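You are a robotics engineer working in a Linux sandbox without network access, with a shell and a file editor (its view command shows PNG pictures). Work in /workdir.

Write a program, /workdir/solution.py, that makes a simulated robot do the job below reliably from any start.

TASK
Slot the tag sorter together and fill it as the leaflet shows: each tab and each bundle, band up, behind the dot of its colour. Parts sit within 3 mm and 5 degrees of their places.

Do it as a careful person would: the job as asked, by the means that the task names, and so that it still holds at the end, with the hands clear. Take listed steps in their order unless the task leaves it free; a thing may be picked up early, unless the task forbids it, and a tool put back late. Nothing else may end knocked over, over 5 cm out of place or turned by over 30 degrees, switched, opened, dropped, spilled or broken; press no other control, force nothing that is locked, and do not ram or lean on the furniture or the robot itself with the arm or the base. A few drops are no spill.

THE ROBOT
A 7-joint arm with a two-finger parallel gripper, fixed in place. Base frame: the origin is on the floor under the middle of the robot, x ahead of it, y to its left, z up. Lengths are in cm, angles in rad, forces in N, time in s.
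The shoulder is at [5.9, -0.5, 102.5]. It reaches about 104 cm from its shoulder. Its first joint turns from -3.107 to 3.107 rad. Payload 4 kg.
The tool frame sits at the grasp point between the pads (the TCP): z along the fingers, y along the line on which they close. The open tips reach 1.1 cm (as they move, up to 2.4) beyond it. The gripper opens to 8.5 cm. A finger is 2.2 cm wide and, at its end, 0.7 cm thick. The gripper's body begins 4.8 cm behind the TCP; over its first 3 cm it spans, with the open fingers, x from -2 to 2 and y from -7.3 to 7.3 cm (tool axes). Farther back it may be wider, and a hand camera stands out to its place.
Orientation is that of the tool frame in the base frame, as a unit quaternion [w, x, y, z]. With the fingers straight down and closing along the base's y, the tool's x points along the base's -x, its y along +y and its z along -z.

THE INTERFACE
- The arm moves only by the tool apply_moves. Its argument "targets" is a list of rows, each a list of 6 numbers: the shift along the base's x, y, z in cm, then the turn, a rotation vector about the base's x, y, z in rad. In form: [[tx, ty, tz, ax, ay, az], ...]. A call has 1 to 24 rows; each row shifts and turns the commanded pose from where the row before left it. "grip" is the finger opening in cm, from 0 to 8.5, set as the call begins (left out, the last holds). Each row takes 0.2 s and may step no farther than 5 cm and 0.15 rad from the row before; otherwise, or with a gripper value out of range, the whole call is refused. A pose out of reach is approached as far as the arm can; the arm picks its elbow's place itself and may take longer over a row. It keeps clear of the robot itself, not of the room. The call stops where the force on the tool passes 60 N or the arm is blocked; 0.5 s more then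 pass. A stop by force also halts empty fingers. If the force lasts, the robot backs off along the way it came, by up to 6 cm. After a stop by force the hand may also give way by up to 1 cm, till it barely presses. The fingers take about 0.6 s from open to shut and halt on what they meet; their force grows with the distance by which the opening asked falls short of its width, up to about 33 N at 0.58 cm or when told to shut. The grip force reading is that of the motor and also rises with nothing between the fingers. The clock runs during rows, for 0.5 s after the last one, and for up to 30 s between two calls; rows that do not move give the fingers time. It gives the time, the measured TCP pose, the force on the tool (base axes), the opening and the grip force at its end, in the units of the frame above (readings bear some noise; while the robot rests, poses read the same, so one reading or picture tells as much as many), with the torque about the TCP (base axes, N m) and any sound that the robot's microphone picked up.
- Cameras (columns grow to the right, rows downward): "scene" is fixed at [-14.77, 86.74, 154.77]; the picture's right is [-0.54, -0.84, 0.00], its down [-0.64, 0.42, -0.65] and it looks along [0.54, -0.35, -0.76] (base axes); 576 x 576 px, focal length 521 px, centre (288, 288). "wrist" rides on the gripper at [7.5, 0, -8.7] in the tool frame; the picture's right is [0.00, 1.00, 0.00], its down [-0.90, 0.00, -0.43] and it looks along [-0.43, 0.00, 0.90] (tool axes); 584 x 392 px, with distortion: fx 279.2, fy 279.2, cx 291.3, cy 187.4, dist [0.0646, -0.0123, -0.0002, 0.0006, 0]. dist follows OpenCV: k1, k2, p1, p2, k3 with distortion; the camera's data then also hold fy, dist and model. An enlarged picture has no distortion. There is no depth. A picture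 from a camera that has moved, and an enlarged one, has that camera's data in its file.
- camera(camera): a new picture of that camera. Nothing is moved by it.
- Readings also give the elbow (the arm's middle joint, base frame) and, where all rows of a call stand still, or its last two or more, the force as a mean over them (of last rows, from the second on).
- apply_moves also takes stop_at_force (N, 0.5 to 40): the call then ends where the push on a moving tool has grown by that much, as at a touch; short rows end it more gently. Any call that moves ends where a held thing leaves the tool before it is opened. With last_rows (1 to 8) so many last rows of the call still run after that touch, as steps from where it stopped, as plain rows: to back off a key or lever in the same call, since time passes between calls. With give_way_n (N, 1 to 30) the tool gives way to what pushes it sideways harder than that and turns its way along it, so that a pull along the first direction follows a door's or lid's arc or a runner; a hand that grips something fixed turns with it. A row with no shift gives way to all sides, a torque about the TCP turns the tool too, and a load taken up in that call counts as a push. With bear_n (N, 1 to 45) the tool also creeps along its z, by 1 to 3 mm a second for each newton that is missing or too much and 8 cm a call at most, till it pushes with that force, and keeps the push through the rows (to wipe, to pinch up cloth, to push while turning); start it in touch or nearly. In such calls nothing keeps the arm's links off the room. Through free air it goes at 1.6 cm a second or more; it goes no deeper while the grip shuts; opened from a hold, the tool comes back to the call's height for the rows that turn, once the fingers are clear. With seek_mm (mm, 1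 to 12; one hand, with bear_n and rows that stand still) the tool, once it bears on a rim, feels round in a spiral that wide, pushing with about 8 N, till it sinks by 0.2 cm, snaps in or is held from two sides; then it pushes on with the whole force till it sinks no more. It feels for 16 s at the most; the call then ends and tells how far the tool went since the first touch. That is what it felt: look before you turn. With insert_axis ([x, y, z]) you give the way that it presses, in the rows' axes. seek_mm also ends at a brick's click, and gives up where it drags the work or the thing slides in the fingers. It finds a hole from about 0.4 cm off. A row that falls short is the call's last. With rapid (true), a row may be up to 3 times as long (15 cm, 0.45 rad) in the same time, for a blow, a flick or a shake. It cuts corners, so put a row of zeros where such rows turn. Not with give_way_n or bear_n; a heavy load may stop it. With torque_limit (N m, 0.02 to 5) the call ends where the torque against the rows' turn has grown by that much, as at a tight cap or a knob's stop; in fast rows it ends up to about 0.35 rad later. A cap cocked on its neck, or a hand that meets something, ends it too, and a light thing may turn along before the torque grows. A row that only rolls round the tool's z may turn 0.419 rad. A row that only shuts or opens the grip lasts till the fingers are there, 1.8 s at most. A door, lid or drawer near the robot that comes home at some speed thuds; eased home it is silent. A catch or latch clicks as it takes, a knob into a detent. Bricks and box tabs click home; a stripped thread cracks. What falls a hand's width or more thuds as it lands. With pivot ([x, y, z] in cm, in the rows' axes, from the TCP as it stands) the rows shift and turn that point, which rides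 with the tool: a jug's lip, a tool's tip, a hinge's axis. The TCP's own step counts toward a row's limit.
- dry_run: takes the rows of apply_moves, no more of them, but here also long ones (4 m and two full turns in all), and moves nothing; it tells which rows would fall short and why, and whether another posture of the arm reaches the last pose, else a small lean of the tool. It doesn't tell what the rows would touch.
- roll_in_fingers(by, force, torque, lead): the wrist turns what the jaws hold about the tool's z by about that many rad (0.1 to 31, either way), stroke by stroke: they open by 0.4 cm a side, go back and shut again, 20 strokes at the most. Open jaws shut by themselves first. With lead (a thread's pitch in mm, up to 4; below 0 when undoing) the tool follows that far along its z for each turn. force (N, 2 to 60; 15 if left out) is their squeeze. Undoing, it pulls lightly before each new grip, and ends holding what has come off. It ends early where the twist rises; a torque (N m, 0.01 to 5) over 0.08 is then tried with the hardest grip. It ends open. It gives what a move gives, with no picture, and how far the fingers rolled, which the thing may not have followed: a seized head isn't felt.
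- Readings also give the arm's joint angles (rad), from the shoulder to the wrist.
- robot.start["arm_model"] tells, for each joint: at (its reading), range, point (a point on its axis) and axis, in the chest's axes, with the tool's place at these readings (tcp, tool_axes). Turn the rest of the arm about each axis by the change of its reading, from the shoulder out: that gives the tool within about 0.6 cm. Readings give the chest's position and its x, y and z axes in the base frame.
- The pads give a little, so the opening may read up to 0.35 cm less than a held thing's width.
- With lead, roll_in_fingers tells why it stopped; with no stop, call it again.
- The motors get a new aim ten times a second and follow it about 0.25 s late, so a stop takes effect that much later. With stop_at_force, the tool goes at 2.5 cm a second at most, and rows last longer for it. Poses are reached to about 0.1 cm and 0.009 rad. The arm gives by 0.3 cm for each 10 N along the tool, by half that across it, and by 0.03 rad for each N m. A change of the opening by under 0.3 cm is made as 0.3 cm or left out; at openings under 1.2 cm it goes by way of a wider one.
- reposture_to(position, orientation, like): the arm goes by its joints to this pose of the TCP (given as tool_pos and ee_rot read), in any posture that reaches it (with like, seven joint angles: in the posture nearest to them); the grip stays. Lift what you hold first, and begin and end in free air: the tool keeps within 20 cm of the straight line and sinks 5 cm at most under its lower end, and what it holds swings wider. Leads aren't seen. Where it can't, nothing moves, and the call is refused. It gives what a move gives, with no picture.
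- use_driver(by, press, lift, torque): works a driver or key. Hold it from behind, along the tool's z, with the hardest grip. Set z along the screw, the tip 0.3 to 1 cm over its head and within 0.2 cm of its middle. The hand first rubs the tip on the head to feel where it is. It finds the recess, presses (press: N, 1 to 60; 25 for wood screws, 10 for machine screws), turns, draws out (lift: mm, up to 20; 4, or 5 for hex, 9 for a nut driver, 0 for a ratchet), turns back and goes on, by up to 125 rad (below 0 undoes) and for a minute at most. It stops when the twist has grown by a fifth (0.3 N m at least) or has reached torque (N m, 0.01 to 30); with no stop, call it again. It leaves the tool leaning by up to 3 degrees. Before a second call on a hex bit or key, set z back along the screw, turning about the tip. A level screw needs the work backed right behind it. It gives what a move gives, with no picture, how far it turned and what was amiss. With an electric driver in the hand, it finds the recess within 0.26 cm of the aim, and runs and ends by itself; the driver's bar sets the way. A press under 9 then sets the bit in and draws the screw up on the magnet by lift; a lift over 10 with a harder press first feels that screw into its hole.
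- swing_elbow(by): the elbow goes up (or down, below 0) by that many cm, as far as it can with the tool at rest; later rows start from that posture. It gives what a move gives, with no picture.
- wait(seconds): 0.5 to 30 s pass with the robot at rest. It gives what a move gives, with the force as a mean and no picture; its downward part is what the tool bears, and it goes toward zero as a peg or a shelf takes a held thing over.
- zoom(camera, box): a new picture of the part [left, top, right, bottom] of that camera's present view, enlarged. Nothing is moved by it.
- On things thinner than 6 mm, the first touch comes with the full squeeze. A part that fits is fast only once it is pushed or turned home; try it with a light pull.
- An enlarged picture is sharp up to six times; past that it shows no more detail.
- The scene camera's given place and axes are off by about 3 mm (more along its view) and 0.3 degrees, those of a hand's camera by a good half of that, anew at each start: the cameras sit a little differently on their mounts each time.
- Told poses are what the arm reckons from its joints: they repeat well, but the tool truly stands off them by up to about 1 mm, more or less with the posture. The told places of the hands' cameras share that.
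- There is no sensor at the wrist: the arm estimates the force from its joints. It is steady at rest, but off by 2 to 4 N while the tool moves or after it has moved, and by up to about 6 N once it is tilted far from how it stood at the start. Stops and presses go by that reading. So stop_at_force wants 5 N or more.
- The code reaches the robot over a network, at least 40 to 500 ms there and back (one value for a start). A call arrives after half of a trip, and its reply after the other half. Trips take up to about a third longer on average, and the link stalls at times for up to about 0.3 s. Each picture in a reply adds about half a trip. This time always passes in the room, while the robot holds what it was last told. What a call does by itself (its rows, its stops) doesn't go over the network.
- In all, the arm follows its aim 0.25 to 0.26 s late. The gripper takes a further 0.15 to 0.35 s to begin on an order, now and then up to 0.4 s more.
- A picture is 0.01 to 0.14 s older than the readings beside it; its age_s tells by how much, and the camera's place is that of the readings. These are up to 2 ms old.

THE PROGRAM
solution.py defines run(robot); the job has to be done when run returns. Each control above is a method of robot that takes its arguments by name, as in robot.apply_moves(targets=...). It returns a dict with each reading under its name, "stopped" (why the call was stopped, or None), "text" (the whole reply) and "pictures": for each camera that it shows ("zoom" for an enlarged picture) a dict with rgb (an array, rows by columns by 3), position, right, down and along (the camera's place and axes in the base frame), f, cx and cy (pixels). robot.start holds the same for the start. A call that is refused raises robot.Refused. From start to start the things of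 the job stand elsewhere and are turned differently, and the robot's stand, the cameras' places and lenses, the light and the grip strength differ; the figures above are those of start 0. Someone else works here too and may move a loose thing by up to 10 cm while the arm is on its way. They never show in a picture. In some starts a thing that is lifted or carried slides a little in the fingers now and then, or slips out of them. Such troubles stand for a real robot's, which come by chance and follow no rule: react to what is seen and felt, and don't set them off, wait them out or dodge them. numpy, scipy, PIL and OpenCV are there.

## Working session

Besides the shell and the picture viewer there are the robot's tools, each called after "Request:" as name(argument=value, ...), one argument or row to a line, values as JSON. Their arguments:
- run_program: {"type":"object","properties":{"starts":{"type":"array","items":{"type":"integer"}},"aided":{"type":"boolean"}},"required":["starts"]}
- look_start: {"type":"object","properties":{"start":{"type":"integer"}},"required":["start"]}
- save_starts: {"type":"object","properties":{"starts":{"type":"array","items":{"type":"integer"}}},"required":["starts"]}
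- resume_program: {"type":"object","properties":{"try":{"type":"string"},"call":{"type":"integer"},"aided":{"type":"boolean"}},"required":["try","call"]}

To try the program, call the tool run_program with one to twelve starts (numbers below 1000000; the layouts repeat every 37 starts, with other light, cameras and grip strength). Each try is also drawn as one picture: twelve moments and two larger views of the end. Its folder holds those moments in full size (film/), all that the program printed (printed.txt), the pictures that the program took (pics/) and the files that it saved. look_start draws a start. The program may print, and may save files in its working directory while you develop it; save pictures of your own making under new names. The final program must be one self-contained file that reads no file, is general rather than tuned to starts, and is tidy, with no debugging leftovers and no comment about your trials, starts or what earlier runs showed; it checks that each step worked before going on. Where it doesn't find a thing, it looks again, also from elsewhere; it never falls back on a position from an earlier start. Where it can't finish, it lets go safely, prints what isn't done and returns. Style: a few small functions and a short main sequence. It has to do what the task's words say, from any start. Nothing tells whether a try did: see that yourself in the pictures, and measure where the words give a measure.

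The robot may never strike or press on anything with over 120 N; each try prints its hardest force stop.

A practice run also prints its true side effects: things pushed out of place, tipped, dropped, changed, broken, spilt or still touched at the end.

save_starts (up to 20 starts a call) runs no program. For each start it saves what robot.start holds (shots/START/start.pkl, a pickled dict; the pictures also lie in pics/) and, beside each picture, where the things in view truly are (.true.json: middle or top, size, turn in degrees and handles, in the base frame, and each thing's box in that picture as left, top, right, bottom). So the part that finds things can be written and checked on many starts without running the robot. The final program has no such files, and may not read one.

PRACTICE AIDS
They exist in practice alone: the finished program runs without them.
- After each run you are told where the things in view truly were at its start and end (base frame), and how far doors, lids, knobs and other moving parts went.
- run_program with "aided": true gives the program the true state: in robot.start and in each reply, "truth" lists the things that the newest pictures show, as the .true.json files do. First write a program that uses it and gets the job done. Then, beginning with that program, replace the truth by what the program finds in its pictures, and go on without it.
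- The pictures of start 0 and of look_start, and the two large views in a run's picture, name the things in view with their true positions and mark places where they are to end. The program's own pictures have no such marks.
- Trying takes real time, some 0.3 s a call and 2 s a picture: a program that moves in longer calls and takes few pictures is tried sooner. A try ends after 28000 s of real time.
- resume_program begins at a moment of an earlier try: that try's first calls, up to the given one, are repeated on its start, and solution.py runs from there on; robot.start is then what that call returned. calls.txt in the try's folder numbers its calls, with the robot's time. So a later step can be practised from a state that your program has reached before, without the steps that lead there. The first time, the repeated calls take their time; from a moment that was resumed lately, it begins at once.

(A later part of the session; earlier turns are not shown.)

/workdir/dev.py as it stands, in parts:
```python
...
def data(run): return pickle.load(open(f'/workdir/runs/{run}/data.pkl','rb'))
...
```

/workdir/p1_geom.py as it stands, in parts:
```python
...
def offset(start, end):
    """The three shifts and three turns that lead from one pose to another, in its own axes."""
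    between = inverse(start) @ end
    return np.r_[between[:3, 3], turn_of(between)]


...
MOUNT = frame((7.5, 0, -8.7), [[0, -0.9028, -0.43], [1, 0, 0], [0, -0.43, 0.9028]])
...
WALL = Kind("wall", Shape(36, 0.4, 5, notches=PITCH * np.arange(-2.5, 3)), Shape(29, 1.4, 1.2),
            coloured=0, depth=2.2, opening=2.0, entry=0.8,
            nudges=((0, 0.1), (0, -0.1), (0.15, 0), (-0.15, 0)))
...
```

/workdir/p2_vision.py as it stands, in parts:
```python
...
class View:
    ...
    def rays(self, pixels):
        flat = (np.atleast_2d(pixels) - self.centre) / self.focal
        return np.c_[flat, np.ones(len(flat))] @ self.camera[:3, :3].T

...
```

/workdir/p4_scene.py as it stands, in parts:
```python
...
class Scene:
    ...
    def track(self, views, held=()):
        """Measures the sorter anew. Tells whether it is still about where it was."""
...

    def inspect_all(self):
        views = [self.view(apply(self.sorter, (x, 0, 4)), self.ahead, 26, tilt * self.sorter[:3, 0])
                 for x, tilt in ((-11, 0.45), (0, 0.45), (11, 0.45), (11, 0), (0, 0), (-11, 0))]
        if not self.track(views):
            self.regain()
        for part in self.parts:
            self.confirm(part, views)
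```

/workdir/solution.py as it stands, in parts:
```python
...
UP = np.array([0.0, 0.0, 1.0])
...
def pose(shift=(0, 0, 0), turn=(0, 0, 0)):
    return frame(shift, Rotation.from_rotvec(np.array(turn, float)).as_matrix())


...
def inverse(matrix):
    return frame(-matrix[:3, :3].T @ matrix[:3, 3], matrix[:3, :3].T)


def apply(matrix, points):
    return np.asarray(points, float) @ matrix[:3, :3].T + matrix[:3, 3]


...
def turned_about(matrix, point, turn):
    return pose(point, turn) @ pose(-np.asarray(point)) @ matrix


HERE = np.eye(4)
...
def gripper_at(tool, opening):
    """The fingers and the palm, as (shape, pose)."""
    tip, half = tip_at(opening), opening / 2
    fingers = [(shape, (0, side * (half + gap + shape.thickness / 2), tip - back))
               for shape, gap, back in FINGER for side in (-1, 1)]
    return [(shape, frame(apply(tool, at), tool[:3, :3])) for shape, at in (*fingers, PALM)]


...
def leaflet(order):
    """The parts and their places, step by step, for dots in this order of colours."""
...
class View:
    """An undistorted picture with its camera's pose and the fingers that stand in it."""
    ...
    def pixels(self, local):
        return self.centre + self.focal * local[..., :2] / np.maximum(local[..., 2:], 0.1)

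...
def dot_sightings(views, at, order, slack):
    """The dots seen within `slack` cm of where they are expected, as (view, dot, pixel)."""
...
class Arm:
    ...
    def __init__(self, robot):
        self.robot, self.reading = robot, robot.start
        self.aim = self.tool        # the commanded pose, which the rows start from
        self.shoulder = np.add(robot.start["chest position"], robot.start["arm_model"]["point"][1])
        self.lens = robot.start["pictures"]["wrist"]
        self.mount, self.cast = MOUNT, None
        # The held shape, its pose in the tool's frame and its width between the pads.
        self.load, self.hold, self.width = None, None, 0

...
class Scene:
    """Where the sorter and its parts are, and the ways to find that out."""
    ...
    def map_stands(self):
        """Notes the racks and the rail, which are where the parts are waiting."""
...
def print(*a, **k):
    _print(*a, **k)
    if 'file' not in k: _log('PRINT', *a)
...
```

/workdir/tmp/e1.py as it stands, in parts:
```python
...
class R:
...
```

View /workdir/runs/037_start94/film.png

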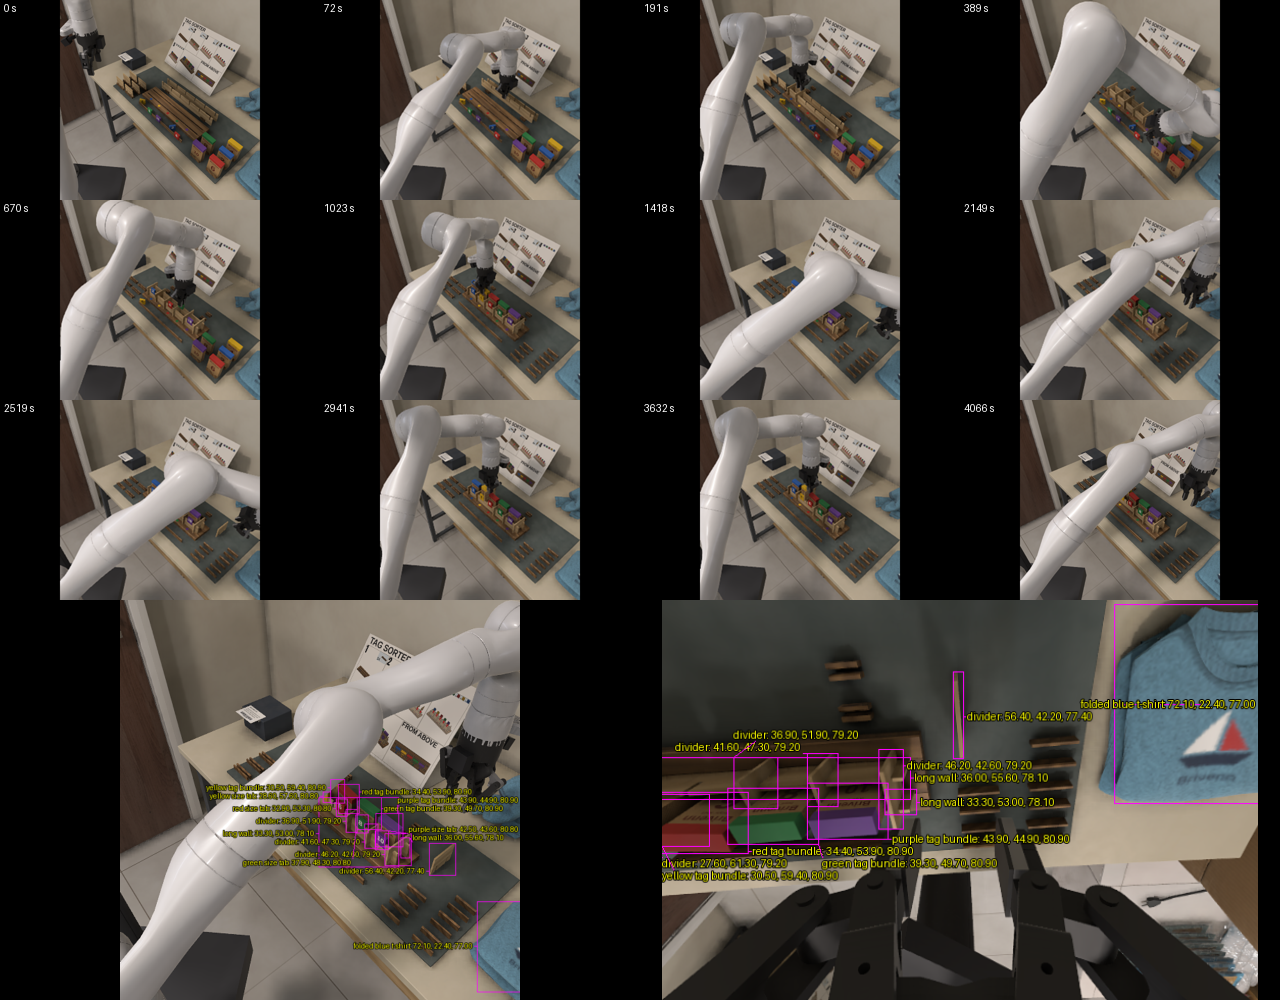

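```bash
cd /workdir && sed -n 224,400p runs/037_start94/log.txt | grep -v "trim\|fit see_hold" | cut -c1-170 | head -130; grep "fit track" runs/037_start94/log.txt | head -26 | cut -c1-110
```

```text
 917.3       fit measure pic 135 [ 0.32  0.06  0.12 -0.49 -0.01  0.14] q 0.80
 917.3       fit measure pic 135 [ 0.   -0.   -0.    0.14 -0.02  0.08] q 0.82
 917.3     NOT SEATED green bundle [ 0.32  0.06  0.11 -0.36 -0.04  0.22]
 917.3  INSTALL green bundle
 922.6    fit measure pic 137 [ 0.    0.01  0.06  0.   -0.01  0.06] q 0.73
 922.6    fit measure pic 137 [-0.    0.    0.    0.02 -0.01 -0.01] q 0.80
 929.7    took w 2.0 pitch -0 roll 0.1
 934.8      fit track pic 138 [-0.17 -0.08 -0.   -0.    0.    0.23] q 0.90
 944.9      rows ['push_home', 'feel'] stopped in row 13: the force on the tool  left [-0.02 -0.09  0.93] F [1.8, 1.7, -1.5] w 2.0
 944.9    push True [ 0.02 -0.09  0.13 -0.13 -0.09 -0.05]
 949.8      fit track pic 139 [ 0.16  0.04 -0.   -0.    0.   -0.11] q 0.88
 949.8      fit confirm pic 139 [ 0.1  -0.14 -0.   -0.13 -0.03  0.55] q 0.97
 949.8  INSTALL blue bundle
 955.7    fit measure pic 141 [-0.09  0.01  0.18 -0.42  0.04 -0.07] q 0.75
 955.7    fit measure pic 141 [ 0.    0.    0.01 -0.04  0.02  0.02] q 0.79
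 963.1    took w 2.0 pitch 0 roll 0.2
 971.5      fit track pic 142 [-0.05 -0.14 -0.   -0.   -0.    0.09] q 0.95
 983.6      rows ['push_home', 'feel'] stopped in row 13: the force on the tool  left [0.03 0.01 0.75] F [-0.5, 0.6, -0.2] w 2.0
 983.6    push True [-0.03  0.01 -0.05  0.42 -0.01  0.19]
 989.2      fit track pic 143 [ 0.09  0.02 -0.   -0.    0.   -0.09] q 0.88
 989.2      fit confirm pic 143 [-0.    0.01 -0.   -0.2   0.04  0.04] q 0.90
 989.2  INSTALL yellow bundle
 997.9    fit measure pic 145 [-0.09  0.02  0.21 -0.5   0.03 -0.46] q 0.77
 997.9    fit measure pic 145 [ 0.01  0.    0.01 -0.02  0.01  0.02] q 0.74
1005.4    took w 2.0 pitch 0 roll 0.0
1013.1      fit track pic 146 [-0.15  0.02 -0.   -0.   -0.    0.21] q 0.98
1022.8      rows ['push_home', 'feel'] None  left [-0.06  0.    0.75] F [-0.1, -2.0, 9.5] w 2.0
1023.6    push True [ 0.05  0.   -0.05  0.06  0.03 -0.28]
1028.4      fit track pic 147 [ 0.15  0.04 -0.   -0.    0.   -0.11] q 0.83
1028.4      fit confirm pic 147 [ 0.15 -0.03 -0.   -0.09 -0.04  0.2 ] q 0.91
1028.4  INSPECT_ALL
1045.4    fit track pic 153 [-0.05 -0.01 -0.    0.    0.    0.2 ] q 0.85
1045.4    fit confirm pic 153 [-0.03 -0.1  -0.   -0.17  0.26 -0.18] q 0.85
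1045.4    fit confirm pic 153 [ 0.17  0.02 -0.   -0.11 -0.2   0.02] q 0.87
1045.4    fit confirm pic 153 [ 0.04 -0.02  0.   -0.09  0.02  2.58] q 0.83
1045.4    fit confirm pic 153 [ 0.09 -0.06 -0.01  0.07  0.02 -0.6 ] q 0.78
1045.4    fit confirm pic 153 [ 0.07  0.17  0.01  0.1   0.02 -0.17] q 0.82
1052.5     fit measure pic 155 [ 0.1   0.17  0.18 -0.23 -0.01 -0.21] q 0.81
1052.5     fit measure pic 155 [-0.   -0.    0.    0.08 -0.01 -0.  ] q 0.77
1052.5   NOT SEATED divider [ 0.1   0.17  0.19 -0.14 -0.01 -0.21]
1052.5    fit confirm pic 155 [ 0.03  0.17 -0.    0.11  0.06  0.08] q 0.84
1052.5    fit confirm pic 155 [ 0.01  0.13 -0.01 -0.12 -0.    1.41] q 0.86
1052.5    fit confirm pic 155 [-0.03  0.14 -0.   -0.03 -0.01  1.53] q 0.91
1052.5    fit confirm pic 155 [-0.08 -0.1  -0.   -0.27 -0.01 -0.29] q 0.89
1052.5    fit confirm pic 155 [-0.07 -0.08 -0.   -0.35  0.    0.23] q 0.85
1052.5    fit confirm pic 155 [ 0.03 -0.08 -0.   -0.1   0.    0.41] q 0.87
1052.5    fit confirm pic 155 [ 0.02 -0.07 -0.   -0.17  0.03  0.53] q 0.88
1052.5    fit confirm pic 155 [ 0.24 -0.01 -0.   -0.19  0.02  0.16] q 0.96
1060.0     fit measure pic 157 [ 0.27 -0.01  0.28 -0.05 -0.   -0.14] q 0.76
1060.0     fit measure pic 157 [-0.   -0.   -0.   -0.   -0.    0.05] q 0.80
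1060.0   NOT SEATED purple tab [ 0.27 -0.01  0.28 -0.06 -0.   -0.08]
1060.0    fit confirm pic 157 [-0.11  0.02  0.01 -1.09  0.01  0.46] q 0.80
1060.0    fit confirm pic 157 [ 0.04  0.01  0.01 -0.93  0.05  0.08] q 0.82
1060.0    fit confirm pic 157 [-0.04  0.04  0.   -1.12  0.04  0.37] q 0.79
1060.0    fit confirm pic 157 [ 0.22 -0.05  0.01 -0.4  -0.14  0.18] q 0.82
1065.3     fit measure pic 159 [ 0.21 -0.04  0.17 -0.56 -0.02  0.15] q 0.76
1065.3     fit measure pic 159 [-0.06 -0.07 -0.17 -0.25 -0.02 -0.15] q 0.87
1065.3    fit confirm pic 159 [ 0.2   0.02  0.    0.08 -0.07 -0.18] q 0.89
1071.6     fit measure pic 161 [ 0.18  0.01  0.25 -0.34 -0.03  0.03] q 0.74
1071.6     fit measure pic 161 [-0.    0.    0.   -0.02 -0.02 -0.01] q 0.74
1071.6   NOT SEATED purple bundle [ 0.18  0.01  0.25 -0.36 -0.05  0.02]
1074.2  INSTALL divider
1081.7    fit measure pic 163 [ 0.02  0.    0.07  0.62 -0.02  0.18] q 0.87
1081.7    fit measure pic 163 [-0.   -0.   -0.    0.33 -0.01 -0.01] q 0.88
1098.4     dry no
1098.4    REGRASP w 0.4 open 1.4 skew 0.0 tilt 1->nan twist 0.3->0.1 area 2.24 to uvz [24.   8.   2.8] up [0. 0. 1.]
1098.4    STAND_UP divider
1112.9      GRIP 0.4
1114.4     took w 0.4 pitch -0 roll -0.7
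1124.8      rows ['stand_up', 'feel'] None  left [-0.04 -0.01  0.4 ] F [-0.8, 0.0, 4.6] w 0.4
1125.6      RELEASE F [0.5, 1.2, -0.4]
1130.0  INSTALL divider
1186.5   HUNT divider at [24.    8.05] pic 175 -> uvz [23.99  8.06  2.95] up [-0.    0.01  1.  ] wide [0.85 0.83 0.83] last [0.63 0.51]
1196.2    took w 0.4 pitch 0 roll 0.3
1204.1      fit track pic 176 [-0.18  0.02 -0.   -0.   -0.   -0.04] q 0.85
1205.7      rows ['line_up', 'feel'] stopped in row 3: the force on the tool   left [-0.07 -0.04  0.7 ] F [0.9, 1.9, -2.3] w 0.4
1209.4      rows ['push_home', 'feel'] stopped in row 7: the force on the tool   left [-0.09 -0.01  6.19] F [0.9, 2.1, -1.1] w 0.4
1213.3     rows ['fit_in', 'push_home'] None  left [ 0.15 -0.    0.51] F [1.8, 2.9, 6.5] w 0.4
1216.1      rows ['push_home', 'feel'] stopped in row 7: the force on the tool   left [0.19 0.04 6.2 ] F [1.5, 1.6, -1.8] w 0.4
1216.1    push False [-0.2   0.02  5.4   0.17  0.04  0.03]
1217.9      fit track pic 177 [ 0.08 -0.01 -0.   -0.    0.    0.11] q 0.82
1221.7      rows ['push_home', 'feel'] stopped in row 6: the force on the tool   left [-0.09  0.02  6.21] F [2.2, 1.6, -2.5] w 0.4
1225.7     rows ['fit_in', 'push_home'] None  left [-0.02 -0.02  0.46] F [0.0, 2.3, 3.6] w 0.4
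1228.2      rows ['push_home', 'feel'] stopped in row 6: the force on the tool   left [-0.04 -0.07  6.19] F [-0.3, 1.5, -2.2] w 0.4
1228.2    push False [ 0.06 -0.09  5.39  0.16  0.06 -0.07]
1230.1      fit track pic 178 [-0.04  0.04 -0.    0.    0.    0.  ] q 0.85
1234.0      rows ['push_home', 'feel'] stopped in row 7: the force on the tool   left [0.06 0.06 6.17] F [-0.9, 0.7, -0.1] w 0.4
1237.9     rows ['fit_in', 'push_home'] None  left [-0.14 -0.04  0.47] F [-0.3, 0.7, 6.2] w 0.4
1240.5      rows ['push_home', 'feel'] stopped in row 6: the force on the tool   left [-0.12 -0.    6.17] F [-0.4, 0.7, 0.7] w 0.4
1240.5    push False [ 0.2  -0.02  5.37  0.13 -0.43 -0.07]
1242.5      fit track pic 179 [ 0.02 -0.02 -0.   -0.    0.   -0.06] q 0.87
1243.7      rows ['line_up', 'feel'] None  left [-0.02  0.07  0.23] F [0.7, 1.6, 1.4] w 0.4
1246.3      rows ['push_home', 'feel'] stopped in row 6: the force on the tool   left [-0.08  0.    6.25] F [0.6, 2.3, -1.3] w 0.4
1250.2     rows ['fit_in', 'push_home'] None  left [-0.06  0.01  0.48] F [-0.2, -1.6, 5.4] w 0.4
1252.8      rows ['push_home', 'feel'] stopped in row 6: the force on the tool   left [-0.08 -0.09  6.23] F [-0.6, 0.1, -0.8] w 0.4
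1252.8    push False [ 0.05 -0.04  5.43 -0.52  0.42 -0.05]
1254.6      fit track pic 180 [ 0.04  0.04 -0.   -0.   -0.   -0.06] q 0.77
1257.7      rows ['push_home', 'feel'] stopped in row 7: the force on the tool   left [-0.06  0.04  6.19] F [0.8, 0.3, -0.6] w 0.4
1261.7     rows ['fit_in', 'push_home'] None  left [0.04 0.05 0.47] F [0.2, 0.2, 4.8] w 0.4
1264.4      rows ['push_home', 'feel'] stopped in row 7: the force on the tool   left [0.12 0.04 6.2 ] F [1.5, 1.9, -1.4] w 0.4
1264.4    push False [-0.06  0.04  5.4  -0.07  0.17  0.03]
1266.5      fit track pic 181 [-0.06 -0.03 -0.   -0.    0.   -0.09] q 0.81
1267.6      rows ['line_up', 'feel'] None  left [-0.06  0.05  0.23] F [0.6, 1.4, 2.7] w 0.4
1271.0      rows ['push_home', 'feel'] stopped in row 6: the force on the tool   left [-0.12  0.    6.22] F [0.2, 1.5, -0.9] w 0.4
1275.0     rows ['fit_in', 'push_home'] None  left [ 0.02 -0.02  0.49] F [0.7, 2.4, 4.3] w 0.4
1277.7      rows ['push_home', 'feel'] stopped in row 7: the force on the tool   left [ 0.03 -0.05  6.23] F [0.2, 1.8, -2.2] w 0.4
1277.7    push False [-0.03 -0.06  5.43  0.08  0.51 -0.24]
1279.7      fit track pic 182 [ 0.01  0.   -0.   -0.   -0.    0.18] q 0.81
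1282.7      rows ['push_home', 'feel'] stopped in row 6: the force on the tool   left [0.05 0.02 6.18] F [1.1, -0.5, -2.1] w 0.4
1286.6     rows ['fit_in', 'push_home'] None  left [0.07 0.02 0.57] F [-1.3, -1.7, 7.1] w 0.4
1289.4      rows ['push_home', 'feel'] stopped in row 7: the force on the tool   left [0.11 0.07 6.18] F [0.3, -0.5, -1.1] w 0.4
1289.4    push False [-0.08  0.05  5.38  0.22 -0.25  0.09]
1291.4      fit track pic 183 [ 0.03 -0.   -0.   -0.   -0.   -0.11] q 0.81
1292.6      rows ['line_up', 'feel'] None  left [0.02 0.07 0.23] F [0.3, -0.1, 1.1] w 0.4
1295.9      rows ['push_home', 'feel'] stopped in row 6: the force on the tool   left [-0.1  -0.05  6.24] F [0.0, 1.1, -3.3] w 0.4
1299.9     rows ['fit_in', 'push_home'] None  left [-0.01  0.    0.49] F [0.9, 1.8, 5.3] w 0.4
1302.6      rows ['push_home', 'feel'] stopped in row 7: the force on the tool   left [-0.02 -0.15  6.24] F [0.8, 1.8, -0.3] w 0.4
1302.6    push False [-0.03 -0.16  5.44  0.    0.22  0.38]
1302.6   PRINT divider: it jams in its seat
1302.6   RECOVER divider
1313.0     rows ['recover', 'feel'] None  left [-0.07 -0.02  0.58] F [-0.8, 1.7, 6.1] w 0.4
1376.7   HUNT divider at [24.03  8.08] pic 195 -> uvz [23.99  8.17  3.  ] up [0.   0.01 1.  ] wide [0.9  0.89 0.89] last [0.63 0.51]
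1376.7  INSTALL divider
1436.0   HUNT divider at [23.99  8.17] pic 207 -> uvz [23.97  8.01  2.98] up [-0.  0.  1.] wide [0.85 0.85 0.85] last [0.63 0.51]
1446.3    took w 0.4 pitch 0 roll -0.1
1455.7      fit track pic 208 [-0.04  0.05 -0.   -0.   -0.    0.07] q 0.80
1456.9      rows ['line_up', 'feel'] None  left [ 0.01 -0.02  0.22] F [1.0, 0.8, 2.7] w 0.4
1458.7      rows ['push_home', 'feel'] stopped in row 6: the force on the tool   left [-0.03  0.01  5.73] F [0.8, 0.4, 0.7] w 0.4
1462.7     rows ['fit_in', 'push_home'] None  left [-0.06  0.    0.49] F [-0.3, 1.3, 6.1] w 0.4
1465.2      rows ['push_home', 'feel'] stopped in row 6: the force on the tool   left [-0.16  0.02  5.71] F [-0.5, 1.6, -1.5] w 0.4
  78.3      fit track pic 16 [ 0.07  0.05 -0.    0.   -0.   -0.04] q 0.82
  93.4      fit track pic 17 [ 0.07  0.03 -0.    0.    0.    0.06] q 0.85
 112.8      fit track pic 20 [ 0.01  0.03 -0.    0.   -0.   -0.06] q 0.91
 123.2      fit track pic 21 [ 0.03  0.05 -0.   -0.    0.   -0.13] q 0.87
 142.7      fit track pic 24 [-0.12 -0.06 -0.    0.   -0.    0.15] q 0.87
 157.4      fit track pic 25 [ 0.08 -0.03 -0.   -0.   -0.   -0.2 ] q 0.92
 179.1      fit track pic 28 [-0.12  0.01 -0.    0.   -0.    0.13] q 0.82
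 193.9      fit track pic 29 [ 0.07 -0.02 -0.   -0.   -0.   -0.2 ] q 0.90
 215.5      fit track pic 32 [-0.13  0.05 -0.    0.    0.    0.19] q 0.83
 229.9      fit track pic 33 [ 0.2   0.01 -0.   -0.    0.   -0.31] q 0.90
 252.8      fit track pic 36 [-0.23 -0.01 -0.    0.    0.    0.3 ] q 0.86
 267.1      fit track pic 37 [ 0.18  0.11 -0.   -0.    0.   -0.16] q 0.84
 289.0      fit track pic 40 [-0.16  0.   -0.   -0.    0.    0.14] q 0.86
 304.3      fit track pic 41 [ 0.15 -0.05 -0.   -0.    0.   -0.15] q 0.92
 326.6      fit track pic 44 [-0.01  0.04 -0.   -0.    0.   -0.01] q 0.96
 340.3      fit track pic 45 [ 0.03  0.01 -0.   -0.    0.    0.04] q 0.96
 440.7    fit track pic 67 [-0.14 -0.15 -0.   -0.    0.    0.25] q 0.92
 465.5      fit track pic 70 [ 0.04  0.04 -0.    0.    0.   -0.16] q 0.94
 478.7      fit track pic 71 [ 0.17  0.05 -0.    0.    0.   -0.09] q 0.92
 503.5      fit track pic 74 [-0.07 -0.12 -0.   -0.   -0.    0.06] q 0.89
 515.7      fit track pic 75 [ 0.1   0.04 -0.    0.   -0.   -0.17] q 0.97
 617.2    fit track pic 97 [-0.23 -0.04 -0.   -0.   -0.    0.33] q 0.91
 642.0      fit track pic 100 [ 0.05  0.1  -0.   -0.    0.   -0.3 ] q 0.99
 653.1      fit track pic 101 [ 0.12  0.09 -0.    0.    0.   -0.13] q 0.90
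 672.7      fit track pic 104 [-0.1  -0.11 -0.    0.    0.    0.16] q 0.99
 684.4      fit track pic 105 [ 0.13  0.08 -0.    0.    0.   -0.06] q 0.93
```

```bash
cd /workdir && cp solution.py bak2/solution_dev037.py && grep -H "NOT SEATED" runs/02[4-9]_*/log.txt runs/03*/log.txt | cut -c6-130 | head -40; cat > tmp/g4.py <<'EOF'
import sys,glob,re
args=sys.argv[1:]; sys.argv=sys.argv[:1]
exec(open('/workdir/tmp/e1.py').read().split("if __name__")[0])
def view_of(d,mount=None):
    p=dict(d['pic']); p['rgb']=cv2.imdecode(p['rgb'],1)
    return View(p,d['tool']@(d['mount'] if mount is None else mount),gripper_at(d['tool'],d['width']),d['cast'])
def scene_at(D,i):
    d=D[i]; d0=[x for x in D if x['parts'] and x['parts'][0][1] is not None][0]
    j=Scene(R()); j.order=[n.split()[0] for n,_,_ in d0['parts'] if n.endswith('tab')]; j.steps=leaflet(j.order); j.sorter=d0['sorter']
    for p,(n,at,se) in zip(j.parts,d0['parts']): p.at=at
    j.map_stands(); j.sorter=d['sorter']
    for p,(n,at,se) in zip(j.parts,d['parts']): p.at=at; p.seated=se
    return j
def load(r): return pickle.load(open(f'runs/{r}/data.pkl','rb'))
EOF
cat > tmp/g5.py <<'EOF'
exec(open('/workdir/tmp/g4.py').read())
M=R.start['arm_model']; print({k:np.array(v) for k,v in M.items()})
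def twists(q):
    T=HERE; out=[]
    for a,p,ax,qq in zip(M['at'],M['point'],M['axis'],q):
        P=apply(T,p); A=T[:3,:3]@np.array(ax); out.append((P+np.array(R.start['chest position']),A))
        T=turned_about(T,P,(qq-a)*A)
    return out
for r in args:
    D=load(r); k=[i for i,x in enumerate(D) if x['parts'] and x['parts'][0][1] is not None][0]
    j=scene_at(D,k); vs=[view_of(x,D[k]['mount']) for x in D[:k]]
    sg=dot_sightings(vs,j.sorter,j.order,1.5); tw=[twists(x['q']) for x in D[:k]]
    def err(x,use):
        fix,base=pose(x[:3],x[3:6]),j.sorter@pose(x[6:9],x[9]*UP); m=[]; cams=[]
        for v,t in zip(vs,tw):
            c=v.camera@fix
            for (P,A),dq in list(zip(t,x[10:]))[::-1]: c=turned_about(c,P,use*dq*A)
            cams.append(inverse(c)@base)
        for v,dot,px in sg:
            l=apply(cams[vs.index(v)],dot); m+=list((v.pixels(l)-px)*l[2]/v.focal/0.03)
        return np.r_[m,x[:3]/.2,x[3:6]/.004,x[10:]/.003]
    o=[]
    for use in (0,1):
        s=least_squares(err,np.zeros(17),args=(use,),loss='soft_l1',x_scale='jac'); o.append(np.sqrt(np.mean((s.fun[:2*len(sg)]*.3)**2)))
    print(r,len(sg),'rms mm %.2f -> %.2f'%tuple(o),'dq mrad',s.x[10:]*1000,flush=True)
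EOF
timeout 560 python3 tmp/g5.py 037_start94 $(ls runs | grep "^035\|^027\|^029" ) 022_start31
```

```text
029_start66/log.txt:1187.0   NOT SEATED red bundle [-0.11 -0.17  0.07 -0.72  0.02 -0.68]
037_start94/log.txt: 798.0     NOT SEATED red bundle [ 0.35  0.11  0.14 -0.66 -0.03  0.55]
037_start94/log.txt: 877.7     NOT SEATED green bundle [ 0.36 -0.05  0.26 -0.59 -0.05  0.74]
037_start94/log.txt: 917.3     NOT SEATED green bundle [ 0.32  0.06  0.11 -0.36 -0.04  0.22]
037_start94/log.txt:1052.5   NOT SEATED divider [ 0.1   0.17  0.19 -0.14 -0.01 -0.21]
037_start94/log.txt:1060.0   NOT SEATED purple tab [ 0.27 -0.01  0.28 -0.06 -0.   -0.08]
037_start94/log.txt:1071.6   NOT SEATED purple bundle [ 0.18  0.01  0.25 -0.36 -0.05  0.02]
{'at': array([-0.24,  0.38, -0.83,  1.71,  0.3 ,  1.18,  2.47]), 'range': array([[-3.05,  3.05],
       [-2.2 ,  2.2 ],
       [-3.05,  3.05],
       [ 0.03,  2.53],
       [-3.05,  3.05],
       [-2.04,  2.04],
       [-3.05,  3.05]]), 'point': array([[  6.  ,   0.  , -12.84],
       [  5.87,  -0.52,   0.  ],
       [ 13.29,  -2.96,  19.55],
       [ 20.52,  -4.25,  39.27],
       [ 35.32,   8.24,  31.53],
       [ 43.  ,  14.33,  27.51],
       [ 43.  ,  14.36,  10.76]]), 'axis': array([[ 0.  ,  0.  ,  1.  ],
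       [ 0.23,  0.97,  0.  ],
       [-0.36,  0.09, -0.93],
       [-0.51,  0.82,  0.27],
       [-0.73, -0.57,  0.38],
       [-0.62,  0.78,  0.  ],
       [-0.  , -0.  ,  1.  ]]), 'slides': array([False, False, False, False, False, False, False]), 'tcp': array([43.02, 14.37, -3.44]), 'tool_axes': array([[-1.,  0., -0.],
       [ 0.,  1.,  0.],
       [ 0.,  0., -1.]])}
037_start94 45 rms mm 0.66 -> 0.20 dq mrad [ 0.   -4.5   3.89  2.88  6.06 -4.64 -1.63]
027_start45 53 rms mm 0.24 -> 0.22 dq mrad [ 0.   -1.47  2.07  0.75  0.77  0.1  -0.29]
027_start46 47 rms mm 0.23 -> 0.20 dq mrad [ 0.    0.92 -1.02 -1.71 -0.45  1.24  0.06]
027_start47 45 rms mm 0.25 -> 0.22 dq mrad [-0.    1.54  2.23 -0.71 -0.71 -0.68  0.19]
027_start48 46 rms mm 0.21 -> 0.19 dq mrad [-0.    0.29  1.87 -0.47 -0.86  0.3   0.07]
027_start49 44 rms mm 0.15 -> 0.14 dq mrad [ 0.    1.41  0.64 -0.46 -0.64 -0.01  0.3 ]
027_start50 50 rms mm 0.20 -> 0.17 dq mrad [ 0.   -2.98  1.42  1.01 -0.17  0.02 -0.03]
027_start51 50 rms mm 0.22 -> 0.20 dq mrad [-0.   -0.64  1.67  0.92 -0.49 -0.2   0.03]
027_start52 54 rms mm 0.24 -> 0.21 dq mrad [-0.    1.28  1.76  1.   -0.53 -1.76 -0.08]
027_start53 48 rms mm 0.22 -> 0.21 dq mrad [ 0.    1.09  0.81  0.16 -0.81 -0.23  0.07]
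027_start54 54 rms mm 0.43 -> 0.22 dq mrad [-0.   -1.65 -1.01  0.09  1.69  2.86 -0.48]
027_start55 46 rms mm 0.24 -> 0.22 dq mrad [-0.    4.22 -0.43 -1.17 -0.52 -0.29  0.15]
027_start56 54 rms mm 0.25 -> 0.23 dq mrad [-0.   -0.39  2.49 -0.37 -0.2   0.42 -0.14]
029_start60 43 rms mm 0.22 -> 0.22 dq mrad [ 0.    0.85  0.24  0.27 -0.67 -0.6   0.24]
029_start66 50 rms mm 0.23 -> 0.18 dq mrad [ 0.    0.13 -0.93  0.61 -1.39 -0.55  0.5 ]
029_start69 51 rms mm 0.24 -> 0.22 dq mrad [ 0.   -1.46 -0.47 -0.02 -0.16 -0.09  0.18]
029_start70 54 rms mm 0.18 -> 0.13 dq mrad [-0.    1.32  0.89 -0.76  0.74 -0.24 -0.31]
029_start71 51 rms mm 0.19 -> 0.18 dq mrad [ 0.    0.92  0.35 -0.93 -0.45  0.47  0.16]
029_start72 50 rms mm 0.25 -> 0.21 dq mrad [ 0.   -0.16  0.99  0.32  0.75  1.36 -0.25]
035_start73 59 rms mm 0.31 -> 0.20 dq mrad [ 0.   -1.8   2.06 -1.03  0.22  0.95 -0.19]
035_start74 50 rms mm 0.26 -> 0.21 dq mrad [-0.   -3.28 -3.35  1.14  1.25 -0.55 -0.08]
035_start75 51 rms mm 0.21 -> 0.19 dq mrad [ 0.    0.47 -1.84 -0.64 -0.31 -0.41  0.2 ]
035_start76 50 rms mm 0.27 -> 0.22 dq mrad [ 0.    0.49  0.32 -1.89 -0.88  0.98  0.25]
035_start77 49 rms mm 0.27 -> 0.25 dq mrad [-0.    2.2   0.27 -1.33  0.2   1.15 -0.04]
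035_start78 51 rms mm 0.28 -> 0.24 dq mrad [-0.    1.01  0.14 -1.21 -1.   -0.29  0.31]
035_start79 53 rms mm 0.20 -> 0.19 dq mrad [ 0.    1.16  0.8  -0.46  0.13  0.31 -0.24]
035_start80 50 rms mm 0.29 -> 0.24 dq mrad [ 0.    0.62  3.18 -1.31  0.93  0.27 -0.43]
035_start81 54 rms mm 0.29 -> 0.27 dq mrad [ 0.    1.58 -0.62 -0.69  0.34 -0.22  0.03]
035_start82 52 rms mm 0.17 -> 0.15 dq mrad [-0.   -0.66  0.22 -0.51 -0.11 -0.36 -0.07]
035_start83 49 rms mm 0.24 -> 0.21 dq mrad [-0.   -0.92  0.96 -1.28  0.31  1.22 -0.25]
035_start84 48 rms mm 0.34 -> 0.21 dq mrad [-0.   -1.22  0.64 -1.86  2.04  0.9  -0.48]
022_start31 51 rms mm 0.22 -> 0.15 dq mrad [ 0.   -1.39  0.77 -1.78  0.73  1.99 -0.28]
```

```bash
cd /workdir && cat > tmp/g6.py <<'EOF'
exec(open('/workdir/tmp/g4.py').read())
cv2.setNumThreads(1)
M=R.start['arm_model']
def twists(q):
    T=HERE; out=[]
    for a,p,ax,qq in zip(M['at'],M['point'],M['axis'],q):
        P=apply(T,p); A=T[:3,:3]@np.array(ax); out.append((P+np.array(R.start['chest position']),A))
        T=turned_about(T,P,(qq-a)*A)
    return out
def corr(t,dq):
    c=HERE
    for (P,A),d in list(zip(t,dq))[::-1]: c=turned_about(c,P,d*A)
    return c
for r in args:
    D=load(r); k=[i for i,x in enumerate(D) if x['parts'] and x['parts'][0][1] is not None][0]
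    j=scene_at(D,k); vs=[view_of(x,D[k]['mount']) for x in D[:k]]
    sg=dot_sightings(vs,j.sorter,j.order,1.5); tw=[twists(x['q']) for x in D[:k]]
    def err(x,prior):
        fix,base=pose(x[:3],x[3:6]),j.sorter@pose(x[6:9],x[9]*UP); m=[]
        cams=[inverse(corr(t,x[10:])@v.camera@fix)@base for v,t in zip(vs,tw)]
        tot=offset(MOUNT,D[k]['mount']@fix)
        for v,dot,px in sg:
            l=apply(cams[vs.index(v)],dot); m+=list((v.pixels(l)-px)*l[2]/v.focal/0.03)
        return np.r_[m,tot[:3]/.2,tot[3:6]/.004,x[10:]/prior]
    priors=(1e-6,.001,.002,.004)
    sol=[least_squares(err,np.zeros(17),args=(p,),loss='soft_l1',x_scale='jac').x for p in priors]
    idx=[i for i in range(k,len(D)) if D[i]['tag'].split('/')[-1] in('line_up','inspect','inspect_all')][:42]
    res=[[] for _ in priors]
    for i in idx:
        s=scene_at(D,i); v=view_of(D[i]); cam=v.camera; t=twists(D[i]['q']); old=s.sorter
        held=[]
        if D[i]['hold'] is not None: 
            kind={5.0:WALL}.get(0) ; 
        if not s.track([v],held): continue
        for n,x in enumerate(sol):
            base=j.sorter@pose(x[6:9],x[9]*UP)
            seen=corr(t,x[10:])@cam@pose(x[:3],x[3:6])@inverse(cam)@s.sorter
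            eye=(corr(t,x[10:])@cam)[:3,3]
            loc=apply(inverse(s.sorter),cam[:3,3]+v.rays(v.centre+[0,-70])[0]*22)*(1,0,0); loc=np.clip(loc,-14,14)
            p=apply(seen,loc); p=eye+(p-eye)*(base[2,3]-eye[2])/(p[2]-eye[2])
            res[n].append((apply(inverse(base),p)-loc)[:2])
    print(r,len(res[0]),'step rms mm by prior',*['%.2f'%(10*np.sqrt((np.diff(x,axis=0)**2).sum(1).mean())) for x in res],'| rms',*['%.2f'%(10*np.sqrt((np.array(x)**2).sum(1).mean())) for x in res],flush=True)
EOF
export OMP_NUM_THREADS=1 OPENBLAS_NUM_THREADS=1; (timeout 560 python3 tmp/g6.py 027_start54 035_start73 035_start74 035_start75 035_start76 027_start45 027_start47 027_start55 > tmp/g6a.out 2>&1 &); timeout 560 python3 tmp/g6.py 037_start94 035_start84 035_start78 035_start79 035_start80 035_start81 027_start48 027_start50; sleep 15; cat tmp/g6a.out
```

```text
037_start94 42 step rms mm by prior 1.43 0.49 0.57 0.63 | rms 1.75 1.04 1.08 1.10
035_start84 42 step rms mm by prior 0.83 0.58 0.59 0.59 | rms 1.06 0.86 0.88 0.89
035_start78 42 step rms mm by prior 0.46 0.51 0.52 0.52 | rms 0.85 0.82 0.81 0.81
035_start79 42 step rms mm by prior 0.50 0.49 0.48 0.48 | rms 1.07 1.04 1.04 1.03
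035_start80 42 step rms mm by prior 0.86 0.79 0.78 0.77 | rms 1.36 1.31 1.33 1.34
035_start81 41 step rms mm by prior 0.45 0.44 0.43 0.43 | rms 0.90 0.85 0.82 0.81
027_start48 42 step rms mm by prior 0.67 0.72 0.75 0.77 | rms 0.96 0.92 0.91 0.91
027_start50 42 step rms mm by prior 0.52 0.57 0.62 0.65 | rms 0.55 0.54 0.55 0.56
027_start54 42 step rms mm by prior 0.88 0.53 0.52 0.51 | rms 2.29 1.76 1.73 1.72
035_start73 42 step rms mm by prior 0.53 0.59 0.62 0.64 | rms 1.07 1.26 1.29 1.30
035_start74 42 step rms mm by prior 0.55 0.51 0.56 0.61 | rms 0.98 0.89 0.89 0.90
035_start75 40 step rms mm by prior 0.64 0.63 0.62 0.61 | rms 1.35 1.33 1.33 1.32
035_start76 42 step rms mm by prior 0.47 0.49 0.48 0.48 | rms 0.66 0.55 0.55 0.55
027_start45 40 step rms mm by prior 0.60 0.61 0.61 0.61 | rms 0.63 0.66 0.65 0.65
027_start47 42 step rms mm by prior 0.48 0.48 0.50 0.51 | rms 0.53 0.47 0.45 0.45
027_start55 42 step rms mm by prior 0.56 0.53 0.50 0.47 | rms 1.20 1.14 1.11 1.11
```

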